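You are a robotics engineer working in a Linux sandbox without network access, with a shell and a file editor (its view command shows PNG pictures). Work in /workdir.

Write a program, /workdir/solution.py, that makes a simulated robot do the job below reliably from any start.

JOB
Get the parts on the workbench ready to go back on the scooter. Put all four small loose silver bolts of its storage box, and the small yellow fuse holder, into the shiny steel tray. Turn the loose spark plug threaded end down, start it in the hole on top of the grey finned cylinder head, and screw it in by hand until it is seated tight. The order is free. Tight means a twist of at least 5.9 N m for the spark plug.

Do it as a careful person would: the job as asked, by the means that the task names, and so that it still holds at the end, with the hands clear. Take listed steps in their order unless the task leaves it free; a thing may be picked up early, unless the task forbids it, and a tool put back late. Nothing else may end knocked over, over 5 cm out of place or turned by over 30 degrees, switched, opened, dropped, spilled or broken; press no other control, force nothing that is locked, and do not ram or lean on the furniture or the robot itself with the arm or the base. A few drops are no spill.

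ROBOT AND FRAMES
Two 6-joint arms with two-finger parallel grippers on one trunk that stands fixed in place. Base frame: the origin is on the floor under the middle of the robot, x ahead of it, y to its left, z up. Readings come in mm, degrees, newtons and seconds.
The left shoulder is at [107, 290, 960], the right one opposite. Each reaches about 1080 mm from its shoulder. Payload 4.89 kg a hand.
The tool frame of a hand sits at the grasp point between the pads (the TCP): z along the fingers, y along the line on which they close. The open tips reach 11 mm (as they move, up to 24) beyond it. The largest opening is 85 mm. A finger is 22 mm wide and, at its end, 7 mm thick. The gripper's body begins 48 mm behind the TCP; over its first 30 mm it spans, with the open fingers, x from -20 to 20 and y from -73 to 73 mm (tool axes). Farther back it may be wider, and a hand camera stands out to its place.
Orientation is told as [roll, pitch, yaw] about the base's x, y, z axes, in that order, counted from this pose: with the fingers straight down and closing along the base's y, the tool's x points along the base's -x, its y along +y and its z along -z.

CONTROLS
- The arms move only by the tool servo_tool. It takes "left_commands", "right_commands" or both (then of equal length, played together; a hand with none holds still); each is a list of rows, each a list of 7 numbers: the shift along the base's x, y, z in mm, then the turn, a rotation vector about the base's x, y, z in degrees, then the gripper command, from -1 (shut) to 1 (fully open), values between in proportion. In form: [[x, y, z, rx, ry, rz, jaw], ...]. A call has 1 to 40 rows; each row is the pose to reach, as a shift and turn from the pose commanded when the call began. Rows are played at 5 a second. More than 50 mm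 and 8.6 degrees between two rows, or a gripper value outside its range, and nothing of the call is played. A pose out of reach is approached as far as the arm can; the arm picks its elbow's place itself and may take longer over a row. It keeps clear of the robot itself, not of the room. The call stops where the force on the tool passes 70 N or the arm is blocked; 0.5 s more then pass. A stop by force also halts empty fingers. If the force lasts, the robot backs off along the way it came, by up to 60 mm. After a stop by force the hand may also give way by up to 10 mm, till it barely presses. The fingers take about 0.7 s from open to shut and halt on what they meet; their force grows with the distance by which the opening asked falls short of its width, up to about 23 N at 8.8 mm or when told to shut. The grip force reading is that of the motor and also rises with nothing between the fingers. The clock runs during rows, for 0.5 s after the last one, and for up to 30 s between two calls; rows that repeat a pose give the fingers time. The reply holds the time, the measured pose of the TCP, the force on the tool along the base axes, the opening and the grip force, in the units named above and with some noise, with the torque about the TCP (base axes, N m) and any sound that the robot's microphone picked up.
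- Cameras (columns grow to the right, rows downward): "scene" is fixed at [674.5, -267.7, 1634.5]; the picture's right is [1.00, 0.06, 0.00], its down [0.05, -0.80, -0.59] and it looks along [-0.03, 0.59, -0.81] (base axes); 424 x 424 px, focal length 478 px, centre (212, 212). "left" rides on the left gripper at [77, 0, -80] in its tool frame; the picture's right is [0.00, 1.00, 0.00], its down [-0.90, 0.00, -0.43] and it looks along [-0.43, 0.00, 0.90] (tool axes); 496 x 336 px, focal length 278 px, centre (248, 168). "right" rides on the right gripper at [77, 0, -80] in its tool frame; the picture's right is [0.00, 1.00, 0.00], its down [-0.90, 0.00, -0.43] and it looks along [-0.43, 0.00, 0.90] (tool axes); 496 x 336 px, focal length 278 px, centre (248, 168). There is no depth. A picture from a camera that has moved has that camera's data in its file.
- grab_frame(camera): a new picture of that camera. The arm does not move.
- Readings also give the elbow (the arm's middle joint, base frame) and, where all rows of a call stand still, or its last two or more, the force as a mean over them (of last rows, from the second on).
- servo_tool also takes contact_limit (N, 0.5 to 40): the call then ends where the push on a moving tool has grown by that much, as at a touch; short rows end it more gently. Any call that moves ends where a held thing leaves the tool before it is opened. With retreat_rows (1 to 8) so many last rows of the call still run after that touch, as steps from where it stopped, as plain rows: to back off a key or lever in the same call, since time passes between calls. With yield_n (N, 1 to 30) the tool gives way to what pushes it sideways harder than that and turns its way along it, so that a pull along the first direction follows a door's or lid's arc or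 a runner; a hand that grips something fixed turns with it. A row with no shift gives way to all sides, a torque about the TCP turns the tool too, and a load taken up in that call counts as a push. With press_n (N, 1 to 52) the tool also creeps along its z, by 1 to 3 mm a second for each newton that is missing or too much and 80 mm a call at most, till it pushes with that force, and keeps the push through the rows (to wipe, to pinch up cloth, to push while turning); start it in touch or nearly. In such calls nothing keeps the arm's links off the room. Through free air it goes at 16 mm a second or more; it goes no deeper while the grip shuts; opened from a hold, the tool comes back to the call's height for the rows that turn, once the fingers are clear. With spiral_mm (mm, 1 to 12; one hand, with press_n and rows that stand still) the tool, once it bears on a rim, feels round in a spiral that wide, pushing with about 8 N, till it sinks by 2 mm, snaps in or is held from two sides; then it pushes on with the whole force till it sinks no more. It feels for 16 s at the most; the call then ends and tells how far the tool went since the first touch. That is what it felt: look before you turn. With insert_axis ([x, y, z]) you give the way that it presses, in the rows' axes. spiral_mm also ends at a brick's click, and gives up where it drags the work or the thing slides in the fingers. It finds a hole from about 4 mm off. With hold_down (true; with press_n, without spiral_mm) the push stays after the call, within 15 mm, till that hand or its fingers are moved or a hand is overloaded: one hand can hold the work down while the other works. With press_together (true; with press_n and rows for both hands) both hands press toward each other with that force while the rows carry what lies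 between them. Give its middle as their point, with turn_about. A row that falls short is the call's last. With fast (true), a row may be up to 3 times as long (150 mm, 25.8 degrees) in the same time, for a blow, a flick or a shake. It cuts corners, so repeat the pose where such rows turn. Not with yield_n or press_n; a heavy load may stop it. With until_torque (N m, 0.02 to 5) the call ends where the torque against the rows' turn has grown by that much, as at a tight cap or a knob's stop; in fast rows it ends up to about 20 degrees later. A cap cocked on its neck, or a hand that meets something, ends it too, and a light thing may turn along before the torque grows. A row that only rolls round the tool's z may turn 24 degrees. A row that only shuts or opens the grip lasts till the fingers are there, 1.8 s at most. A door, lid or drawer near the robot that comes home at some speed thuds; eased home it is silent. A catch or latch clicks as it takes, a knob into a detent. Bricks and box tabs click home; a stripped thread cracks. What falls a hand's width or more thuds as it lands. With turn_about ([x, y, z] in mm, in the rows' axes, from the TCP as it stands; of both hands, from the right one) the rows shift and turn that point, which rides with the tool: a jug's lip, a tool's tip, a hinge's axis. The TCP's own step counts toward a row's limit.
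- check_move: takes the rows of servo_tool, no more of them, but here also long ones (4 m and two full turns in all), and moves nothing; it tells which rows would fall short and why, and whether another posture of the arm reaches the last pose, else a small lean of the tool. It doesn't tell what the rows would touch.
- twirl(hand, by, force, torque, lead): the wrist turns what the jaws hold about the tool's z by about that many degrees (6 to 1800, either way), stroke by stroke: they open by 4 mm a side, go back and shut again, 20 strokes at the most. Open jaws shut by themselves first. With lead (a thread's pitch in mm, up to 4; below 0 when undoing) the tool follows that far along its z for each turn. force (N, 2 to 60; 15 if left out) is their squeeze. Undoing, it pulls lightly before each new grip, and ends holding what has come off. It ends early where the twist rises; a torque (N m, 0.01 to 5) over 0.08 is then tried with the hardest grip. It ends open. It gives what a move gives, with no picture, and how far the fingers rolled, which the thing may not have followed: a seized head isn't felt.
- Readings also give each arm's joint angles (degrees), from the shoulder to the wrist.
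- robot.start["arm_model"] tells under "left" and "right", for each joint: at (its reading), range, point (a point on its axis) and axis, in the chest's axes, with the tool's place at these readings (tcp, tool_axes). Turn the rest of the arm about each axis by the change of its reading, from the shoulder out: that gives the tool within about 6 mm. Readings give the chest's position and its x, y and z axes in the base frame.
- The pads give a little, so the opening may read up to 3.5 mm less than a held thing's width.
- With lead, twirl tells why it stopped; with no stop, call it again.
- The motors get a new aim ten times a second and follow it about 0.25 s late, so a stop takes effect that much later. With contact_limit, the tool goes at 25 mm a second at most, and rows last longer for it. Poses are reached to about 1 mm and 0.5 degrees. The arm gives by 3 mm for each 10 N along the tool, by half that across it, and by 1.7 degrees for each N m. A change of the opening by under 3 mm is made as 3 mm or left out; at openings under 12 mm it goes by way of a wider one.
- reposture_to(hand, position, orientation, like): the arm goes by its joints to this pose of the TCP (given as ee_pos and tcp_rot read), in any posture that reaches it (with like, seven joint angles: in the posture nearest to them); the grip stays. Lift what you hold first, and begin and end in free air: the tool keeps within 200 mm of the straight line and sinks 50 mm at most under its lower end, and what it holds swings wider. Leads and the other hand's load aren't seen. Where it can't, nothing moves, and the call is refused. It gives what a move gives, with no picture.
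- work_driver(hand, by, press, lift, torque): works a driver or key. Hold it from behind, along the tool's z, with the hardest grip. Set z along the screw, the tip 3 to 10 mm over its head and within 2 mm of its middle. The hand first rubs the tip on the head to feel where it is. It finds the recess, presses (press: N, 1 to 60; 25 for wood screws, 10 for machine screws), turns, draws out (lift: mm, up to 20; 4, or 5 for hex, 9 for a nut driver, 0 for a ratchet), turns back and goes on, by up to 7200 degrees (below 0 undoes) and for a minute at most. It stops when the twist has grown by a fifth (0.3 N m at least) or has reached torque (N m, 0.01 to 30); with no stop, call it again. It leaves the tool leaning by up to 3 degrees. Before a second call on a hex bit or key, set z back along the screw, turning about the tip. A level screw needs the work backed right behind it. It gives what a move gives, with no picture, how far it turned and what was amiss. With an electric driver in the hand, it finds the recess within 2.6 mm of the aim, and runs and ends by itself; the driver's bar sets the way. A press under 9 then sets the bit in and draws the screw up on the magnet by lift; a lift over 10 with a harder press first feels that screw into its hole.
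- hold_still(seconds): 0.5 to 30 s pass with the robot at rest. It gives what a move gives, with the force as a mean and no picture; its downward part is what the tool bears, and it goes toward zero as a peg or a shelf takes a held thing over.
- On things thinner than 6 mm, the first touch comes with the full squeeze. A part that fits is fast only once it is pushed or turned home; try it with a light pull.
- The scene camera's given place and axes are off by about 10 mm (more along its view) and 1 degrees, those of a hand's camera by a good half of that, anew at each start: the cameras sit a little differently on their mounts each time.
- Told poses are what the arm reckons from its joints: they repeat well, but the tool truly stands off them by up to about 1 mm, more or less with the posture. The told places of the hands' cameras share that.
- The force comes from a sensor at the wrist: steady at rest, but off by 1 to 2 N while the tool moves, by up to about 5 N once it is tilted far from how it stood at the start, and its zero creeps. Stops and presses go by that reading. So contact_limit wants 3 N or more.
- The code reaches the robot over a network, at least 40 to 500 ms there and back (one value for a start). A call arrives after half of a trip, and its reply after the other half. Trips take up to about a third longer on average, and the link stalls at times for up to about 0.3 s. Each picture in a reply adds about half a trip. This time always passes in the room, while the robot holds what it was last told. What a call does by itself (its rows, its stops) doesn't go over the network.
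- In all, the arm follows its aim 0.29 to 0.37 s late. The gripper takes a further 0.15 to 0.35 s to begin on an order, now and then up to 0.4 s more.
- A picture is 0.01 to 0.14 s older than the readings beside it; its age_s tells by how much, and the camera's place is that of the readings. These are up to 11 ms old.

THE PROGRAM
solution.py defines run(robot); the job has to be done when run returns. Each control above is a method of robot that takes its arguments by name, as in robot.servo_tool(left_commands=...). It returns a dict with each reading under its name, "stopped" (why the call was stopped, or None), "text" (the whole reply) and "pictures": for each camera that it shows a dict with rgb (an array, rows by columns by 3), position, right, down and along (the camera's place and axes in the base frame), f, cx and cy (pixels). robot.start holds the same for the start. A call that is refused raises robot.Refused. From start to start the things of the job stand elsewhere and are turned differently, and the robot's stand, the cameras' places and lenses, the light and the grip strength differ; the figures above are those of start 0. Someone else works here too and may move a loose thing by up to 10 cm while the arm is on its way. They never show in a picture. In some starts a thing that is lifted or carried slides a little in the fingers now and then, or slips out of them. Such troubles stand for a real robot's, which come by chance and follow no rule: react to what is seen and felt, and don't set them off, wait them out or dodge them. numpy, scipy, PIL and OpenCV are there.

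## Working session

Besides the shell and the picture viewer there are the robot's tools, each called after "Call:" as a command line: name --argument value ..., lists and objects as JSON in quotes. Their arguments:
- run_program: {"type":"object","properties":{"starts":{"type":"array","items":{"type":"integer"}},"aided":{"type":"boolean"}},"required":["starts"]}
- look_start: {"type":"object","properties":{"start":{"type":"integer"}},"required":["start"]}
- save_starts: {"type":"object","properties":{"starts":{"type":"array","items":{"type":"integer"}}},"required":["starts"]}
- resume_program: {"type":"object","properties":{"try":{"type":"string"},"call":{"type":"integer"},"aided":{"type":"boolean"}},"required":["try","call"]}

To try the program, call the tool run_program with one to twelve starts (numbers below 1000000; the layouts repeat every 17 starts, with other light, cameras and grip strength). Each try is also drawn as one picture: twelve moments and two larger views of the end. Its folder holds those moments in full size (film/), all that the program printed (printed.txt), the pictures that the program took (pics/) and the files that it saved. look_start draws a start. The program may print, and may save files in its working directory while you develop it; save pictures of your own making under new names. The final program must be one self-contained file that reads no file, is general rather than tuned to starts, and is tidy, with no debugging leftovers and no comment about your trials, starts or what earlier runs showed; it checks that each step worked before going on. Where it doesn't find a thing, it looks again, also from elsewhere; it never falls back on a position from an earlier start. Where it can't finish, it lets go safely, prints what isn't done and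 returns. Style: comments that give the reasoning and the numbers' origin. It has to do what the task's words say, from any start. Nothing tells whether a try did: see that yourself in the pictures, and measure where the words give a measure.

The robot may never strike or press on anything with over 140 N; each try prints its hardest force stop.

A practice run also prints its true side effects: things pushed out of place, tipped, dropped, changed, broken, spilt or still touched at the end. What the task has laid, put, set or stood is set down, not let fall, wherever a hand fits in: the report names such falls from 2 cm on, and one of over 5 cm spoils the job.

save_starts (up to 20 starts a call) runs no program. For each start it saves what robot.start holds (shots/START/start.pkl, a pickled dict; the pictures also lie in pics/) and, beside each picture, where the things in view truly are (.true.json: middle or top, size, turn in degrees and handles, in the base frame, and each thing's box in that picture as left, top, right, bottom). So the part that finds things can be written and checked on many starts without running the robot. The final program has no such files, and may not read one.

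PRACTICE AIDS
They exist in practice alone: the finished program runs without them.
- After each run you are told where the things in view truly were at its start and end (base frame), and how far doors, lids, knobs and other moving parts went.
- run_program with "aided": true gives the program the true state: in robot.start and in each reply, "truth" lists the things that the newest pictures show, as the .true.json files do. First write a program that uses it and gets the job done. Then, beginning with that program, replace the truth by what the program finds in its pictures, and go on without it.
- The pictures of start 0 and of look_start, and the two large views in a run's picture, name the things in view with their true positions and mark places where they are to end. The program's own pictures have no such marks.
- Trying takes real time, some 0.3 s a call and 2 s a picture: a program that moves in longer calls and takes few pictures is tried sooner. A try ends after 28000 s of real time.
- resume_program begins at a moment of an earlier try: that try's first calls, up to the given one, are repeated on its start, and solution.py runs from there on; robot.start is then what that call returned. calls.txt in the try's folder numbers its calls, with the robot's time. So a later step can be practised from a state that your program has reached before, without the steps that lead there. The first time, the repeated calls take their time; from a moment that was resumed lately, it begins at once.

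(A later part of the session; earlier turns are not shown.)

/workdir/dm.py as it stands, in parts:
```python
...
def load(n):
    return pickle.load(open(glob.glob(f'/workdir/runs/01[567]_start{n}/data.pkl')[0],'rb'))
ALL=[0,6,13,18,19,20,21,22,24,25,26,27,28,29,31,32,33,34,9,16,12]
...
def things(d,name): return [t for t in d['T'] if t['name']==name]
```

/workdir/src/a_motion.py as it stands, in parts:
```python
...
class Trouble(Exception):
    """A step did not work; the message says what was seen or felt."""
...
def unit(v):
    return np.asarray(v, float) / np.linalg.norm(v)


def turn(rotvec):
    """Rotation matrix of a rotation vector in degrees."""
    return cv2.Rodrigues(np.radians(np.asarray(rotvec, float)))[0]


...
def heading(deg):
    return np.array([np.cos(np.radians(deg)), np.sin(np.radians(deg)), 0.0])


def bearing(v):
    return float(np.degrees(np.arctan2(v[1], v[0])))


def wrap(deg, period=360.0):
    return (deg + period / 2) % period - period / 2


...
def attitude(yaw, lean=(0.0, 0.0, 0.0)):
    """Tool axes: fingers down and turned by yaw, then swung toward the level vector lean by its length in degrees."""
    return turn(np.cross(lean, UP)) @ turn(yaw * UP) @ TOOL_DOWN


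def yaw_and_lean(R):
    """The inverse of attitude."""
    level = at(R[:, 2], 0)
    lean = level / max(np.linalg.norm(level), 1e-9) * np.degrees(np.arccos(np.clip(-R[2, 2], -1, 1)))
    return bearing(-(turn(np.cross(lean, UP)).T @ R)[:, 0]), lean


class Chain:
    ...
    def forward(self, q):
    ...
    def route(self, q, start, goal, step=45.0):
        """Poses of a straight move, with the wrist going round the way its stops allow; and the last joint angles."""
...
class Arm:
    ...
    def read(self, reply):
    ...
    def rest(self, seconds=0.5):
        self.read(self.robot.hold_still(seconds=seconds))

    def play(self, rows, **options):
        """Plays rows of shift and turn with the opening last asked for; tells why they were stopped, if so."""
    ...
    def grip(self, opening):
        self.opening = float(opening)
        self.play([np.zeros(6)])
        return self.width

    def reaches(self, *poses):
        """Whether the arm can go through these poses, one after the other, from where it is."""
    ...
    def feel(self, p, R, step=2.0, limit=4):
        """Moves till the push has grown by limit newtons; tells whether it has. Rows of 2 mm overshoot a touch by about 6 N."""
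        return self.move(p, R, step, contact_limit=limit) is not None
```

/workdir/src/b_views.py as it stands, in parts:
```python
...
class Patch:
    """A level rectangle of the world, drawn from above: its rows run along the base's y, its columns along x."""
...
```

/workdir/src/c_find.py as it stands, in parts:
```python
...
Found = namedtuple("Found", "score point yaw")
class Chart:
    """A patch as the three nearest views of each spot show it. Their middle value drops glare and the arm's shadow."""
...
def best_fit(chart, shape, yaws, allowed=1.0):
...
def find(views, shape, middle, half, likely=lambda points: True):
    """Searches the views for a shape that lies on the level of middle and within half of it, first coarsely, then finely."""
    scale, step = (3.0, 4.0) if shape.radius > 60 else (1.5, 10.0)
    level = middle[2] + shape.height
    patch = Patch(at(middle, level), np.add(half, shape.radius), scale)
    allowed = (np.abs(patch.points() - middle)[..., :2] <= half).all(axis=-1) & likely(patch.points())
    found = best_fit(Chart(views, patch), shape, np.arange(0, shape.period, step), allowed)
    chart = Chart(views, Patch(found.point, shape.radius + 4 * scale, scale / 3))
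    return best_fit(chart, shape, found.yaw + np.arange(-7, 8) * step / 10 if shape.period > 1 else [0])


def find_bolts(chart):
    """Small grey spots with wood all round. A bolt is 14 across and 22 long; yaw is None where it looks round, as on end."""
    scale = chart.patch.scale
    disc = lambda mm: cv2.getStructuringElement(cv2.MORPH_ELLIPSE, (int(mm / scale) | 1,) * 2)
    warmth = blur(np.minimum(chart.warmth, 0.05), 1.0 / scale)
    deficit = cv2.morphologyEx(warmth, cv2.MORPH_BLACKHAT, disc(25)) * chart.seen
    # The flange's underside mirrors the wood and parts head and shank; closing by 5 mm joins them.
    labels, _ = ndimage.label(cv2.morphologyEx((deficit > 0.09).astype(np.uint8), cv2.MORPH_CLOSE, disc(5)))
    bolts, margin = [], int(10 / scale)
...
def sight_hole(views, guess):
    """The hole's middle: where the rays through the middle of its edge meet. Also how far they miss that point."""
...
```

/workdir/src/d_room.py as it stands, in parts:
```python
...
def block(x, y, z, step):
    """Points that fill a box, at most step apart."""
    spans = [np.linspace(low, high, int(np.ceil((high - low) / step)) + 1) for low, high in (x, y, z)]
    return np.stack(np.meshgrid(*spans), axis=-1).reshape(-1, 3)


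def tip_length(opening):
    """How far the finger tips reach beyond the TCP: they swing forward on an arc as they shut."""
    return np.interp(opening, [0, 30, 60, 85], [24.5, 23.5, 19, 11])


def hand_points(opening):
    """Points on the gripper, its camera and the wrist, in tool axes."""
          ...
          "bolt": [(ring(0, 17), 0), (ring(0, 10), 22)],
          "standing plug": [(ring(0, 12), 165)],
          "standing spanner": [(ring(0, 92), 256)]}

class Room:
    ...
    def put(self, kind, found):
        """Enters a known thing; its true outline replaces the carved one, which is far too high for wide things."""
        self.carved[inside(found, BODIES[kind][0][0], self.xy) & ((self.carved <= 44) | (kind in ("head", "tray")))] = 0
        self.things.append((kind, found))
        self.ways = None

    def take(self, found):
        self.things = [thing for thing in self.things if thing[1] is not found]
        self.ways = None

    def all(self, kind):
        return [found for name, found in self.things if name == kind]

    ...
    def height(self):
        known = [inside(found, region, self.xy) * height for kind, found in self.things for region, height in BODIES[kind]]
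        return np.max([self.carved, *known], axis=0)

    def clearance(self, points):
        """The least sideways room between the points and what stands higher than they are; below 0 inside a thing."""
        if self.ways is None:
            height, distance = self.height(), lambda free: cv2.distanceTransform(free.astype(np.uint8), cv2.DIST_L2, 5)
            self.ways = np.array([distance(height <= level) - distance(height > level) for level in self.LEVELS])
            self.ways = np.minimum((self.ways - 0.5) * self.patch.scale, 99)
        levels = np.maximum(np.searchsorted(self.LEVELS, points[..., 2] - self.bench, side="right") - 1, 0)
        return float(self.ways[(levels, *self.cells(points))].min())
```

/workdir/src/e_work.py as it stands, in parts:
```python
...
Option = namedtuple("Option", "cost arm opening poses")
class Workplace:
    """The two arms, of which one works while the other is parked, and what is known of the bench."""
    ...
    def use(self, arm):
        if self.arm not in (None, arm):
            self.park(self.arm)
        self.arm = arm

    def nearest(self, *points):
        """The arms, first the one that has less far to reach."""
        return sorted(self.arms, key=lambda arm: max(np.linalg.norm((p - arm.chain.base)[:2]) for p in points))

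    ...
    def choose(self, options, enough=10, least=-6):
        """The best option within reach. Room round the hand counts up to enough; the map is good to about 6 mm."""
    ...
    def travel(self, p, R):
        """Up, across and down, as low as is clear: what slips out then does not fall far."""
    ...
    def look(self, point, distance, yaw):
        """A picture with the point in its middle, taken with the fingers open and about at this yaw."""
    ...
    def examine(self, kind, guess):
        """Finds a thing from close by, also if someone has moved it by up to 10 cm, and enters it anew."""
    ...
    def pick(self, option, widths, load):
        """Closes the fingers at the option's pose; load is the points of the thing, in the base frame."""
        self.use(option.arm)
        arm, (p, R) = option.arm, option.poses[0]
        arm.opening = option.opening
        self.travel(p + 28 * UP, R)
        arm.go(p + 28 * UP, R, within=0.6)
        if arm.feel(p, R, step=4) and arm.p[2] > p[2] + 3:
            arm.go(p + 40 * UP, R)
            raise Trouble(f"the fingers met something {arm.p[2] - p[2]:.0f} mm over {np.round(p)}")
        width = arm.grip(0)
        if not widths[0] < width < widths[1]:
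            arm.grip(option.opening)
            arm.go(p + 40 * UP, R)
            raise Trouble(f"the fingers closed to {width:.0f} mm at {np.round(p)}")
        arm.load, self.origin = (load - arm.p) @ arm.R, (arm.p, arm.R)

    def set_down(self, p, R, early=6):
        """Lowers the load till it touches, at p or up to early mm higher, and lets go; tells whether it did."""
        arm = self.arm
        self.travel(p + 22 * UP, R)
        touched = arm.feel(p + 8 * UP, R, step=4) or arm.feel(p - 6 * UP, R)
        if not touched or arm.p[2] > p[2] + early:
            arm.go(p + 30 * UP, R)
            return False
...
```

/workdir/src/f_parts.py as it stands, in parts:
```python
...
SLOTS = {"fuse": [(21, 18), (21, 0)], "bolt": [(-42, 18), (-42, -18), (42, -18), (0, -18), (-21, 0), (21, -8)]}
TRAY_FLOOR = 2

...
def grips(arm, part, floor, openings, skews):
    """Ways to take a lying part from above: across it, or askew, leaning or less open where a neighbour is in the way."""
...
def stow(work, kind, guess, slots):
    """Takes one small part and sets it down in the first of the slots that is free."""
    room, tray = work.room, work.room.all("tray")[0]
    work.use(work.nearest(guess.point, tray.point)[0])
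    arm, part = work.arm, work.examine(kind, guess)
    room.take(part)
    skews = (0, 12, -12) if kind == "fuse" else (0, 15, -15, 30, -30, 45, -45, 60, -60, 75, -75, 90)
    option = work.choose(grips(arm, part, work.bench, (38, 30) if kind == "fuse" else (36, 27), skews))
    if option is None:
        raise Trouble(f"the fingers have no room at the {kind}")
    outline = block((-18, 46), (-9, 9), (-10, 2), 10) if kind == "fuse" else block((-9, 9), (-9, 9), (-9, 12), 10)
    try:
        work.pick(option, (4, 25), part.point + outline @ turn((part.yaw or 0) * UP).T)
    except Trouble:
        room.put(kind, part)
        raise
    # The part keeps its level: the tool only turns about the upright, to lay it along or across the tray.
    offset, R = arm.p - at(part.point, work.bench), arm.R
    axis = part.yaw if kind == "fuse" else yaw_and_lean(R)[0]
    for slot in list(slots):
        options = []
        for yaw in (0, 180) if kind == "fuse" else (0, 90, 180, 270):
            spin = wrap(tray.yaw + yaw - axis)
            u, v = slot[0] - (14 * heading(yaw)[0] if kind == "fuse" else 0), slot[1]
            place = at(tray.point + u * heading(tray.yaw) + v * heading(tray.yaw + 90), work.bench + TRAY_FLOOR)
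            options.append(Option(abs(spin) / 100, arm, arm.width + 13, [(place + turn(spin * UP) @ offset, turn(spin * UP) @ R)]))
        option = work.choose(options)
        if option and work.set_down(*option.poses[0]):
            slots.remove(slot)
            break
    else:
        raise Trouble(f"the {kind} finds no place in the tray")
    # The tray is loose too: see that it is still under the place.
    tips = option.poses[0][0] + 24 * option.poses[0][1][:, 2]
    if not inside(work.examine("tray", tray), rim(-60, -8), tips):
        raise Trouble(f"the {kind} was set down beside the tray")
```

```bash
cd /workdir; python3 - <<'E'
s=open('src/c_find.py').read()
old=s[s.index("    chart = Chart(views, Patch(found.point, shape.radius + 4 * scale, scale / 3))"):s.index("def find_bolts")]
s=s.replace(old,'''    patch = Patch(found.point, shape.radius + 4 * scale, scale / 3)
    allowed = np.linalg.norm(patch.points() - found.point, axis=-1) < 3 * scale
    return best_fit(Chart(views, patch), shape, found.yaw + np.arange(-7, 8) * step / 10 if shape.period > 1 else [0], allowed)


''')
open('src/c_find.py','w').write(s)
s=open('src/d_room.py').read()
old=s[s.index("            height, distance = self.height()"):s.index("        levels = np.maximum(")]
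s=s.replace(old,'''            height = self.height()
            way = lambda free: np.minimum(cv2.distanceTransform(free.astype(np.uint8), cv2.DIST_L2, 5), 40)
            self.ways = np.array([way(height <= level) - way(height > level) - 0.5 for level in self.LEVELS]) * self.patch.scale
''')
open('src/d_room.py','w').write(s)

s=open('src/e_work.py').read()
s=s.replace('''        arm.load, self.origin = (load - arm.p) @ arm.R, (arm.p, arm.R)
''','''        arm.load, self.origin = (load - arm.p) @ arm.R, (arm.p, arm.R)
        # Something may overhang the thing, as the head's ports do: then it is first drawn out sideways.
        points = arm.p + 3 * UP + np.vstack([hand_points(width), arm.load]) @ arm.R.T
        shifts = [np.zeros(3)] + [18 * heading(angle) for angle in range(0, 360, 30)]
        shift = max(shifts, key=lambda shift: min(self.room.clearance(points + shift), 5))
        if shift.any():
            arm.go(arm.p + 3 * UP, R)
            arm.go(arm.p + shift, R)
''')
open('src/e_work.py','w').write(s)

s=open('src/f_parts.py').read()
s=s.replace("TRAY_FLOOR = 2","TRAY_FLOOR = 4")
i=s.index("    skews = (0, 12, -12)"); j=s.index("    for slot in list(slots):")
s=s[:i]+'''    if kind == "fuse":
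        # It is held by its yellow half, 20 mm from its middle; the pads turn it square to them.
        spot, ahead = part._replace(point=part.point - 6 * heading(part.yaw)), 20
        option = work.choose(grips(arm, spot, work.bench, (38, 30), (0, 8, -8)))
        outline = block((-12, 52), (-9, 9), (0, 12), 10)
    else:
        spot, ahead = part, 0
        option = work.choose(grips(arm, spot, work.bench, (36, 27), range(-75, 91, 15)))
        outline = block((-9, 9), (-9, 9), (0, 21), 10)
    if option is None:
        raise Trouble(f"the fingers have no room at the {kind}")
    axis = bearing(option.poses[0][1][:, 1]) + 90
    axis += 180 * (abs(wrap(axis - (part.yaw or 0))) > 90)
    try:
        work.pick(option, (4, 25), at(spot.point, work.bench) + outline @ turn(axis * UP).T)
    except Trouble:
        room.put(kind, part)
        raise
    # The part keeps its level: the tool only turns about the upright, to lay it along or across the tray.
    offset, R = work.origin[0] - at(spot.point, work.bench) - ahead * heading(axis), work.origin[1]
'''+s[j:]
s=s.replace("            u, v = slot[0] - (14 * heading(yaw)[0] if kind == \"fuse\" else 0), slot[1]\n","")
s=s.replace("    for slot in list(slots):\n","    for u, v in list(slots):\n").replace("slots.remove(slot)","slots.remove((u, v))")
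open('src/f_parts.py','w').write(s)
E
cat > src/g_plug.py <<'E'
from f_parts import *

# The plug, measured from its threaded end: thread to 19 mm, hexagon to 30.5, ceramic to 58, terminal to 66.
PLUG_LENGTH, THREAD_LENGTH, PITCH = 66, 19, 1.0
PLUG_OUTLINE = block((-33, 33), (-8, 8), (0, 16), 9)
# The thread takes from 1.5 mm off, so spots 2 mm apart leave no gap. The first axis is the one that is less well known.
SPOTS = [(0, 0), (2, 0), (-2, 0), (1, 1.8), (-1, -1.8), (-1, 1.8), (1, -1.8), (4, 0), (-4, 0)]


def upright(foot, lean, tip, yaw):
    """The pose that stands a thing, held at this angle to the fingers, upright with its foot (tool axes) on tip."""
    R = attitude(yaw, lean * heading(yaw))
    return tip - R @ foot, R


def as_held(work, end, axis):
    """Where a just gripped rod's end is in tool axes, and the rod's angle to the fingers. The pads have centred it."""
    p, R = work.origin
    return (end - p) @ R * [1, 0, 1], np.degrees(np.arctan2(axis @ R[:, 0], axis @ R[:, 2]))


def locate_hole(work):
    """Views from three sides cancel what is left of the camera's errors."""
    guess = work.head.point
    outward = bearing(guess - work.arm.chain.base)
    hole, miss = sight_hole([work.look(guess, 180, outward + off) for off in (120, 0, -120)], guess)
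    if miss > 3 or abs(hole[2] - guess[2]) > 8:
        raise Trouble("the views of the hole do not agree")
    return at(hole, guess[2])


def slanted_grip(arm, plug, bench):
    """The ceramic between fingers that lean 45 degrees toward the thread: a quarter turn of the wrist then stands the plug up."""
    along = heading(plug.yaw)
    R = attitude(plug.yaw + 180, 45 * along)
    # The axis is 8 mm high; 3 mm more keep the lower corner of the fingers off the bench.
    return Option(0, arm, 30, [(at(plug.point, bench + 11) - 11 * along - 20 * R[:, 2], R)])


def start_thread(work, hole, foot, lean):
    """Sets the held plug on the hole and turns it, spot after spot, till a light pull finds it fast."""
    arm = work.arm
    outward, twist = bearing(hole - arm.chain.base), 40
    stand = lambda tip, yaw: upright(foot, lean, tip, yaw)
    option = work.choose(Option(abs(off) / 15, arm, 30, [stand(hole + height * UP, outward + off + turned) for height, turned in
                                                         ((25, twist / 2), (0, twist / 2), (0, -twist / 2))]) for off in range(-90, 91, 15))
    if option is None:
        raise Trouble("the hand has no room at the hole")
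    yaw = yaw_and_lean(option.poses[0][1])[0]
    work.travel(*option.poses[0])
    for along, across in SPOTS:
        spot = hole + along * heading(yaw) + across * heading(yaw + 90)
        arm.go(*stand(spot + 5 * UP, yaw), within=0.4)
        arm.rest()
        free = arm.force[2]
        if not arm.feel(*stand(spot - 6 * UP, yaw), step=1.5):
            break
        arm.play([[0, 0, -2.5, 0, 0, 0]] * 3)
        arm.play([[0, 0, 0, 0, 0, -min(angle, twist)] for angle in range(5, twist + 11, 5)], turn_about=(arm.R @ foot).tolist())
        low = (arm.p + arm.R @ foot)[2]
        # The arm gives way, so it is raised bit by bit, till either the plug comes up or it pulls back.
        for _ in range(6):
            arm.play([[0, 0, 3, 0, 0, 0]] * 3)
            if arm.force[2] < free - 4.5:
                return True
            if (arm.p + arm.R @ foot)[2] > low + 3:
                break
    arm.go(*option.poses[0])
    return False


def start_plug(work):
    """Takes the plug from the bench, starts it in its hole and lets go. Returns the hole's place."""
    room, arm = work.room, work.nearest(work.head.point)[0]
    work.use(arm)
    hole = locate_hole(work)
    plug = work.examine("plug", room.all("plug")[0])
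    room.take(plug)
    option = work.choose([slanted_grip(arm, plug, work.bench)], least=2)
    if option is None:
        raise Trouble("the plug lies where it cannot be taken")
    along = heading(plug.yaw)
    work.pick(option, (8, 13), at(plug.point, work.bench) + PLUG_OUTLINE @ turn(plug.yaw * UP).T)
    if not start_thread(work, hole, *as_held(work, at(plug.point, work.bench + 8) + 33 * along, along)):
        raise Trouble("the plug's thread did not take")
    arm.play([[0, 0, -3, 0, 0, 0]])
    arm.load = None
    arm.grip(32)
    arm.go(arm.p - 45 * arm.R[:, 2], arm.R)
    room.put("standing plug", Found(1, hole, 0))
    return hole


def plug_top(arm, centre, R):
    """The height of the plug's terminal, felt with the shut fingers."""
    above = centre + (PLUG_LENGTH + tip_length(0) + 8) * UP
    arm.go(above, R)
    arm.grip(0)
    if not arm.feel(above - (THREAD_LENGTH + 14) * UP, R):
        raise Trouble("the plug does not stand in its hole")
    top = arm.p[2] - tip_length(0)
    arm.go(above, R)
    arm.grip(28)
    return top


def roll(arm, angle, **options):
    """Turns the upright tool about its axis, in the longest rows that are allowed for that."""
    n = int(np.ceil(abs(angle) / 23.5))
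    return arm.play([[0, 0, 0, 0, 0, angle * k / n] for k in range(1, n + 1)], **options)


def find_flats(arm, flat):
    """Turns the shut fingers on, over the seated hexagon: they are forced open by 0.15 mm for each degree past its flats.

    Returns the direction of two of its corners, or None if the plug turns along.
    """
    square = False
    for _ in range(18):
        square = square or arm.width < flat + 0.45
        if square and arm.width > flat + 0.6:
            return yaw_and_lean(arm.R)[0] + (arm.width - flat) / 0.15
        roll(arm, -5)
    return None


def run_down(work, hole):
    """Screws the started plug in with the fingers till it sits. Returns its axis and the direction of two of its corners."""
    arm, centre, stroke = work.arm, hole.copy(), 300
    outward = bearing(hole - arm.chain.base)
    work.travel(hole + 115 * UP, attitude(outward))
    # The wrist's last joint goes 175 degrees to either side, so the strokes are laid evenly about its middle.
    first = outward - arm.q[5] * np.sign(arm.chain.forward(arm.q)[3][5, 2]) + stroke / 2
    R, widths = attitude(first), []
    for _ in range(4):
        depth = hole[2] + PLUG_LENGTH - plug_top(arm, centre, R)
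        for _ in range(12):
            # The tips are 3.5 mm over the hexagon's lower edge: that keeps them off the boss when the plug is down.
            arm.go(at(centre, hole[2] - min(depth, THREAD_LENGTH) + 22.5 + tip_length(16)), R, within=1.5)
            if not 14 < arm.grip(0) < 20:
                raise Trouble(f"the fingers closed to {arm.width:.0f} mm on the plug's hexagon")
            # The plug has pushed the hand onto its axis, in the direction in which the fingers close.
            centre += arm.R[:, 1] * ((arm.p - centre) @ arm.R[:, 1]) * [1, 1, 0]
            # The free thread takes 0.08 N m; the weakest grip slips over the corners at about 0.25.
            seated = roll(arm, -stroke, until_torque=0.17)
            centre += arm.R[:, 1] * ((arm.p - centre) @ arm.R[:, 1]) * [1, 1, 0]
            turned = (first - yaw_and_lean(arm.R)[0] + 20) % 360 - 20
            depth += PITCH * turned / 360
            widths.append(arm.width)
            arm.grip(28)
            roll(arm, turned)
            if seated:
                arm.grip(0)
                corners = find_flats(arm, min(widths))
                arm.grip(28)
                if corners is not None:
                    depth = hole[2] + PLUG_LENGTH - plug_top(arm, centre, R)
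                    if depth < THREAD_LENGTH - 4:
                        raise Trouble(f"the plug binds {depth:.0f} mm down its thread of {THREAD_LENGTH}")
                    return centre, corners
    raise Trouble("the plug turns but does not come to its seat")
E
cat > src/h_spanner.py <<'E'
from g_plug import *

# The spanner, from its middle: the socket's mouth at 77.5 mm, the T bar at -72.5. It lies with the socket raised by 4 degrees.
SPANNER_OUTLINE = np.vstack([block((5, 77.5), (-11, 11), (-11, 11), 12), block((-78, 5), (-6, 6), (-6, 6), 12),
                             block((-78, -67), (-90, 90), (-5, 5), 12)])
MOUTH, BAR = 77.5, -72.5
TIGHT, AIM = 5.9, 7.2                   # N m: what is asked, and that with a margin for the sensor and the socket's drag


def spanner_axes(yaw):
    return turn(yaw * UP) @ turn([0, -4, 0])


def shaft_grips(work, spanner):
    """The shaft between fingers that lean toward the socket and close along the T bar."""
    along = heading(spanner.yaw)
    for arm, lean in product(work.arms, (35, 28, 42, 20)):
        R = attitude(spanner.yaw + 180, lean * along)
        tips = at(spanner.point - 12 * along, work.bench + 1.5 + 11 * np.sin(np.radians(lean)))
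        yield Option(abs(lean - 35) / 3, arm, 35, [(tips - 24 * R[:, 2], R)])


def at_plug(arm, foot, lean, centre, bars):
    """Ways to hold the spanner over the plug and on it, with its T bar in one of these directions."""
    outward = bearing(centre - arm.chain.base)
    for yaw in np.add(bars, 90):
        yield Option(abs(wrap(yaw - outward)) / 15, arm, 40, [upright(foot, lean, centre + height * UP, yaw) for height in (62, 0)])


def fit_socket(work, centre, corners, foot, lean):
    """Lowers the socket over the plug's hexagon and lets go. Returns the T bar's direction."""
    arm = work.arm
    option = work.choose(at_plug(arm, foot, lean, centre, corners + np.arange(0, 360, 60)))
    if option is None:
        raise Trouble("the hand has no room to set the spanner on the plug")
    (above, R), (home, _) = option.poses
    work.travel(above, R)
    arm.go(above, R, within=0.5)
    arm.feel(home - 6 * UP, R, step=3, limit=6)
    for angle in 5, -10, 15, -20, None:
        if (arm.p + arm.R @ foot)[2] < centre[2] + 5:
            break
        if angle is None or arm.p[2] > home[2] + 18:
            arm.go(above, R)
            raise Trouble("the socket does not go over the plug")
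        # It stands on the hexagon's corners: turn it to and fro under a light push.
        arm.play([[0, 0, 0, 0, 0, angle * k / 5] for k in range(1, 6)], turn_about=(arm.R @ foot).tolist(), press_n=5, insert_axis=[0, 0, -1])
    bar = bearing(arm.R[:, 1])
    arm.load = None
    arm.grip(40)
    arm.go(arm.p - 70 * arm.R[:, 2], arm.R)
    return bar


def lever(work, centre, bar):
    """Turns the T bar with the flanks of the open fingers, as a pure couple. Returns the twist reached and the bar's direction."""
    middle, options = centre + (MOUTH - BAR + 6) * UP, []
    for arm, lean, back in product(work.arms, (0, 6, 12), (0, 180)):
        outward = unit(at(centre - arm.chain.base, 0))
        # The fingers start 35 degrees off the bar and meet it at 21; the plug is tight some 15 degrees later.
        R = attitude(bar + back + 125, lean * outward)
        options.append(Option(lean + np.linalg.norm(centre - arm.chain.base) / 100, arm, 85,
                              [(middle + 40 * UP, R), (middle + 20 * UP, turn(-70 * UP) @ R), (middle + 20 * UP, R)]))
    option = work.choose(options, least=-99)
    if option is None:
        raise Trouble("no arm reaches the spanner's T bar")
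    work.use(option.arm)
    arm, (above, R) = option.arm, option.poses[0]
    arm.opening = 85
    work.travel(above, R)
    arm.go(above, R, within=0.6)
    if arm.feel(middle, R, step=5):
        arm.go(above, R)
        raise Trouble("the fingers do not get past the T bar")
    arm.rest()
    free, twist, turned = arm.moment[2], 0.0, 0
    while twist < AIM and turned < 70:
        # Arm and seat together take up about 0.3 N m for each degree that is asked.
        step = 3 if twist < AIM - 1.2 else 1.5
        if arm.play([[0, 0, 0, 0, 0, -step / 2]] + [[0, 0, 0, 0, 0, -step]] * 3):
            break
        twist, turned = arm.moment[2] - free, turned + step
    bar += wrap(bearing(arm.R[:, 1]) - 19 - bar, 180)
    arm.play([[0, 0, 0, 0, 0, 3 * k] for k in range(1, 11)])
    arm.go(above, arm.R)
    return twist, bar


def tighten(work, centre, corners):
    """The fingers slip over the hexagon at about 0.5 N m, so the last few degrees are turned with the hand spanner."""
    room = work.room
    spanner = room.all("spanner")[0]
    room.take(spanner)
    option = work.choose(shaft_grips(work, spanner))
    room.put("spanner", spanner)
    if option is None:
        raise Trouble("the spanner lies where it cannot be taken")
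    work.use(option.arm)
    spanner = work.examine("spanner", spanner)
    room.take(spanner)
    option = work.choose(grip for grip in shaft_grips(work, spanner) if grip.arm is work.arm)
    arm, axes, middle = work.arm, spanner_axes(spanner.yaw), at(spanner.point, work.bench + 11)
    work.pick(option, (9, 15), middle + SPANNER_OUTLINE @ axes.T)
    load, (p, R) = arm.load, work.origin
    foot, lean = as_held(work, middle + MOUTH * axes[:, 0], axes[:, 0])
    bar = fit_socket(work, centre, corners, foot, lean)
    standing = Found(1, centre, 0)
    room.put("standing spanner", standing)
    twist, bar = lever(work, centre, bar)
    # The same grip as before, so that it can be laid down as it lay.
    option = work.choose(at_plug(arm, foot, lean, centre, [bar, bar + 180]), least=-99)
    work.use(arm)
    (above, S), (home, _) = option.poses
    arm.opening = 40
    work.travel(home - 110 * S[:, 2], S)
    arm.go(home - 40 * S[:, 2], S, within=1)
    arm.feel(home, S, step=8, limit=5)
    if not 9 < arm.grip(0) < 15:
        raise Trouble("no grip on the spanner")
    arm.load = load
    room.take(standing)
    arm.feel(above, S, step=3, limit=15)
    points = np.vstack([hand_points(35), load]) @ R.T
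    shift = max([np.zeros(3)] + [15 * heading(angle) for angle in range(0, 360, 30)], key=lambda shift: min(room.clearance(p + shift + points), 18))
    work.set_down(p + shift, R, early=10)
    return twist
E
cat > t_x.py <<'E'
from dm import *; from h_spanner import *
st=pickle.load(open('shots/0/start.pkl','rb'))
class R: start=st
w=Workplace(R); w.bench=800
class Free:
    def clearance(s,p): return 50
w.room=Free()
for arm in w.arms:
    goal=(np.array([350,480*np.sign(arm.chain.base[1]),1150.]),TOOL_DOWN); arm.q=arm.chain.route(arm.q,(arm.p,arm.R),goal)[1]; arm.p,arm.R=goal
seen=set()
for n in ALL:
    if n%17 in seen: continue
    seen.add(n%17); d=load(n)
    F=lambda name,dy:Found(1,np.array(things(d,name)[0]['centre']),things(d,name)[0]['yaw']+dy)
    head=F('cylinder head',90); hole=at(head.point,898); sp=F('plug spanner',90); pl=F('spark plug',90)
    arm=w.nearest(hole)[0]; out=bearing(hole-arm.chain.base)
    line=f'{n%17} {arm.side} plug {w.choose([slanted_grip(arm,pl,800)]) is not None} top {arm.reaches((hole+115*UP,attitude(out)))}'
    ok=[(o.arm.side[0],round(np.linalg.norm(yaw_and_lean(o.poses[0][1])[1]))) for o in shaft_grips(w,sp) if o.arm.reaches(o.poses[0],(o.poses[0][0]+100*UP,o.poses[0][1]))]
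    line+=f' sp {ok}'
    a=w.choose(shaft_grips(w,sp))
    if a:
        line+=' at '+str([int(wrap(y-bearing(hole-a.arm.chain.base))) for y in range(0,360,30) if a.arm.reaches(*[upright(np.array([75,0,70]),59,hole+h*UP,y) for h in (62,0)])])
    line+=' lever '+str([(b.side[0],l) for b in w.arms for l in (0,6,12) if b.reaches((hole+196*UP,attitude(0,l*unit(at(hole-b.chain.base,0)))))])
    print(line)
E
python3 t_x.py
```

```text
0 left plug True top True sp [('l', 35), ('l', 28), ('l', 42), ('l', 20)] at [3, 33, 63, -56, -26] lever [('l', 6), ('l', 12)]
6 left plug False top True sp [('l', 35), ('l', 28), ('l', 42), ('l', 20)] at [22, 52, 82, 112, -127, -97, -67, -37, -7] lever [('l', 0), ('l', 6), ('l', 12), ('r', 6), ('r', 12)]
13 right plug True top True sp [] lever [('r', 6), ('r', 12)]
1 left plug True top True sp [('l', 35), ('l', 28), ('l', 42), ('l', 20)] at [26, 56, 86, -93, -63, -33, -3] lever [('l', 0), ('l', 6), ('l', 12), ('r', 6), ('r', 12)]
2 right plug True top True sp [('l', 35), ('l', 28), ('l', 42), ('l', 20)] at [33, 63, 93, -86, -56, -26, 3] lever [('l', 0), ('l', 6), ('l', 12), ('r', 0), ('r', 6), ('r', 12)]
3 right plug True top True sp [('l', 20)] at [34, 64, -55, -25, 4] lever [('r', 0), ('r', 6), ('r', 12)]
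4 right plug True top True sp [('l', 35), ('l', 28), ('l', 42), ('l', 20)] at [33, 63, 93, -86, -56, -26, 3] lever [('l', 0), ('l', 6), ('l', 12), ('r', 0), ('r', 6), ('r', 12)]
5 left plug True top True sp [('l', 35), ('l', 28), ('l', 42), ('l', 20)] at [25, 55, 85, 115, -94, -64, -34, -4] lever [('l', 0), ('l', 6), ('l', 12), ('r', 6), ('r', 12)]
7 left plug True top True sp [('l', 35), ('l', 28), ('l', 42), ('l', 20)] at [32, 62, 92, -87, -57, -27, 2] lever [('l', 0), ('l', 6), ('l', 12), ('r', 0), ('r', 6), ('r', 12)]
8 right plug True top True sp [('l', 35), ('l', 28), ('l', 42), ('l', 20), ('r', 35), ('r', 28), ('r', 42), ('r', 20)] at [37, 67, -82, -52, -22, 7] lever [('l', 0), ('l', 6), ('l', 12), ('r', 0), ('r', 6), ('r', 12)]
9 left plug False top True sp [('l', 35), ('l', 28), ('l', 42), ('l', 20)] at [22, 52, 82, 112, -127, -97, -67, -37, -7] lever [('l', 0), ('l', 6), ('l', 12), ('r', 6), ('r', 12)]
10 right plug True top True sp [('l', 20)] at [34, 64, -55, -25, 4] lever [('r', 0), ('r', 6), ('r', 12)]
11 right plug True top True sp [('l', 35), ('l', 28), ('l', 42), ('l', 20), ('r', 35), ('r', 28), ('r', 42), ('r', 20)] at [42, 72, -77, -47, -17, 12] lever [('l', 0), ('l', 6), ('l', 12), ('r', 0), ('r', 6), ('r', 12)]
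12 left plug True top True sp [('l', 35), ('l', 28), ('l', 42), ('l', 20)] at [14, 44, 74, -75, -45, -15] lever [('l', 0), ('l', 6), ('l', 12)]
14 left plug False top True sp [('l', 35), ('l', 28), ('l', 42), ('l', 20)] at [19, 49, 79, 109, -100, -70, -40, -10] lever [('l', 0), ('l', 6), ('l', 12)]
15 left plug False top True sp [('l', 35), ('l', 28), ('l', 42), ('l', 20)] at [17, 47, 77, 107, -102, -72, -42, -12] lever [('l', 0), ('l', 6), ('l', 12)]
16 right plug True top True sp [('l', 35), ('l', 28), ('l', 42), ('l', 20), ('r', 35), ('r', 28), ('r', 42), ('r', 20)] at [37, 67, -82, -52, -22, 7] lever [('l', 0), ('l', 6), ('l', 12), ('r', 0), ('r', 6), ('r', 12)]
```

```bash
cd /workdir; cat > t_y.py <<'E'
exec(open('t_x.py').read().split('seen=set()')[0])
for n in (6,31,32,18,0,22):
    d=load(n)
    F=lambda name,dy:Found(1,np.array(things(d,name)[0]['centre']),things(d,name)[0]['yaw']+dy)
    pl=F('spark plug',90); arm=w.arms[0]; c=arm.chain
    lo,hi=c.low.copy(),c.high.copy(); c.low[:]=-400; c.high[:]=400
    o=slanted_grip(arm,pl,800); print(n%17,pl.point,pl.yaw,c.route(arm.q,(arm.p,arm.R),o.poses[0])[1]); c.low,c.high=lo,hi
print(lo,hi)
E
python3 t_y.py
```

```text
6 [416. 230. 808.] 0.0 [  17.28   36.46  160.7   240.84  102.12 -167.59]
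14 [516. 230. 808.] 0.0 [  11.59   32.54  148.51  225.46   98.16 -171.75]
15 [466. 280. 808.] 0.0 [   1.64   36.37  159.75  241.11   91.16 -178.83]
1 [516. 130. 808.] 0.0 [  28.02   32.76  138.31  212.51  109.4  -159.38]
0 [697. 245. 808.] 45.0 [  19.05   39.7   107.83  171.17  129.47 -124.54]
5 [466. 180. 808.] 0.0 [  23.99   31.91  149.41  223.73  106.71 -162.53]
[-166.  -91.   14.  -62.   20. -171.] [166. 108. 160. 269. 160. 171.]
```

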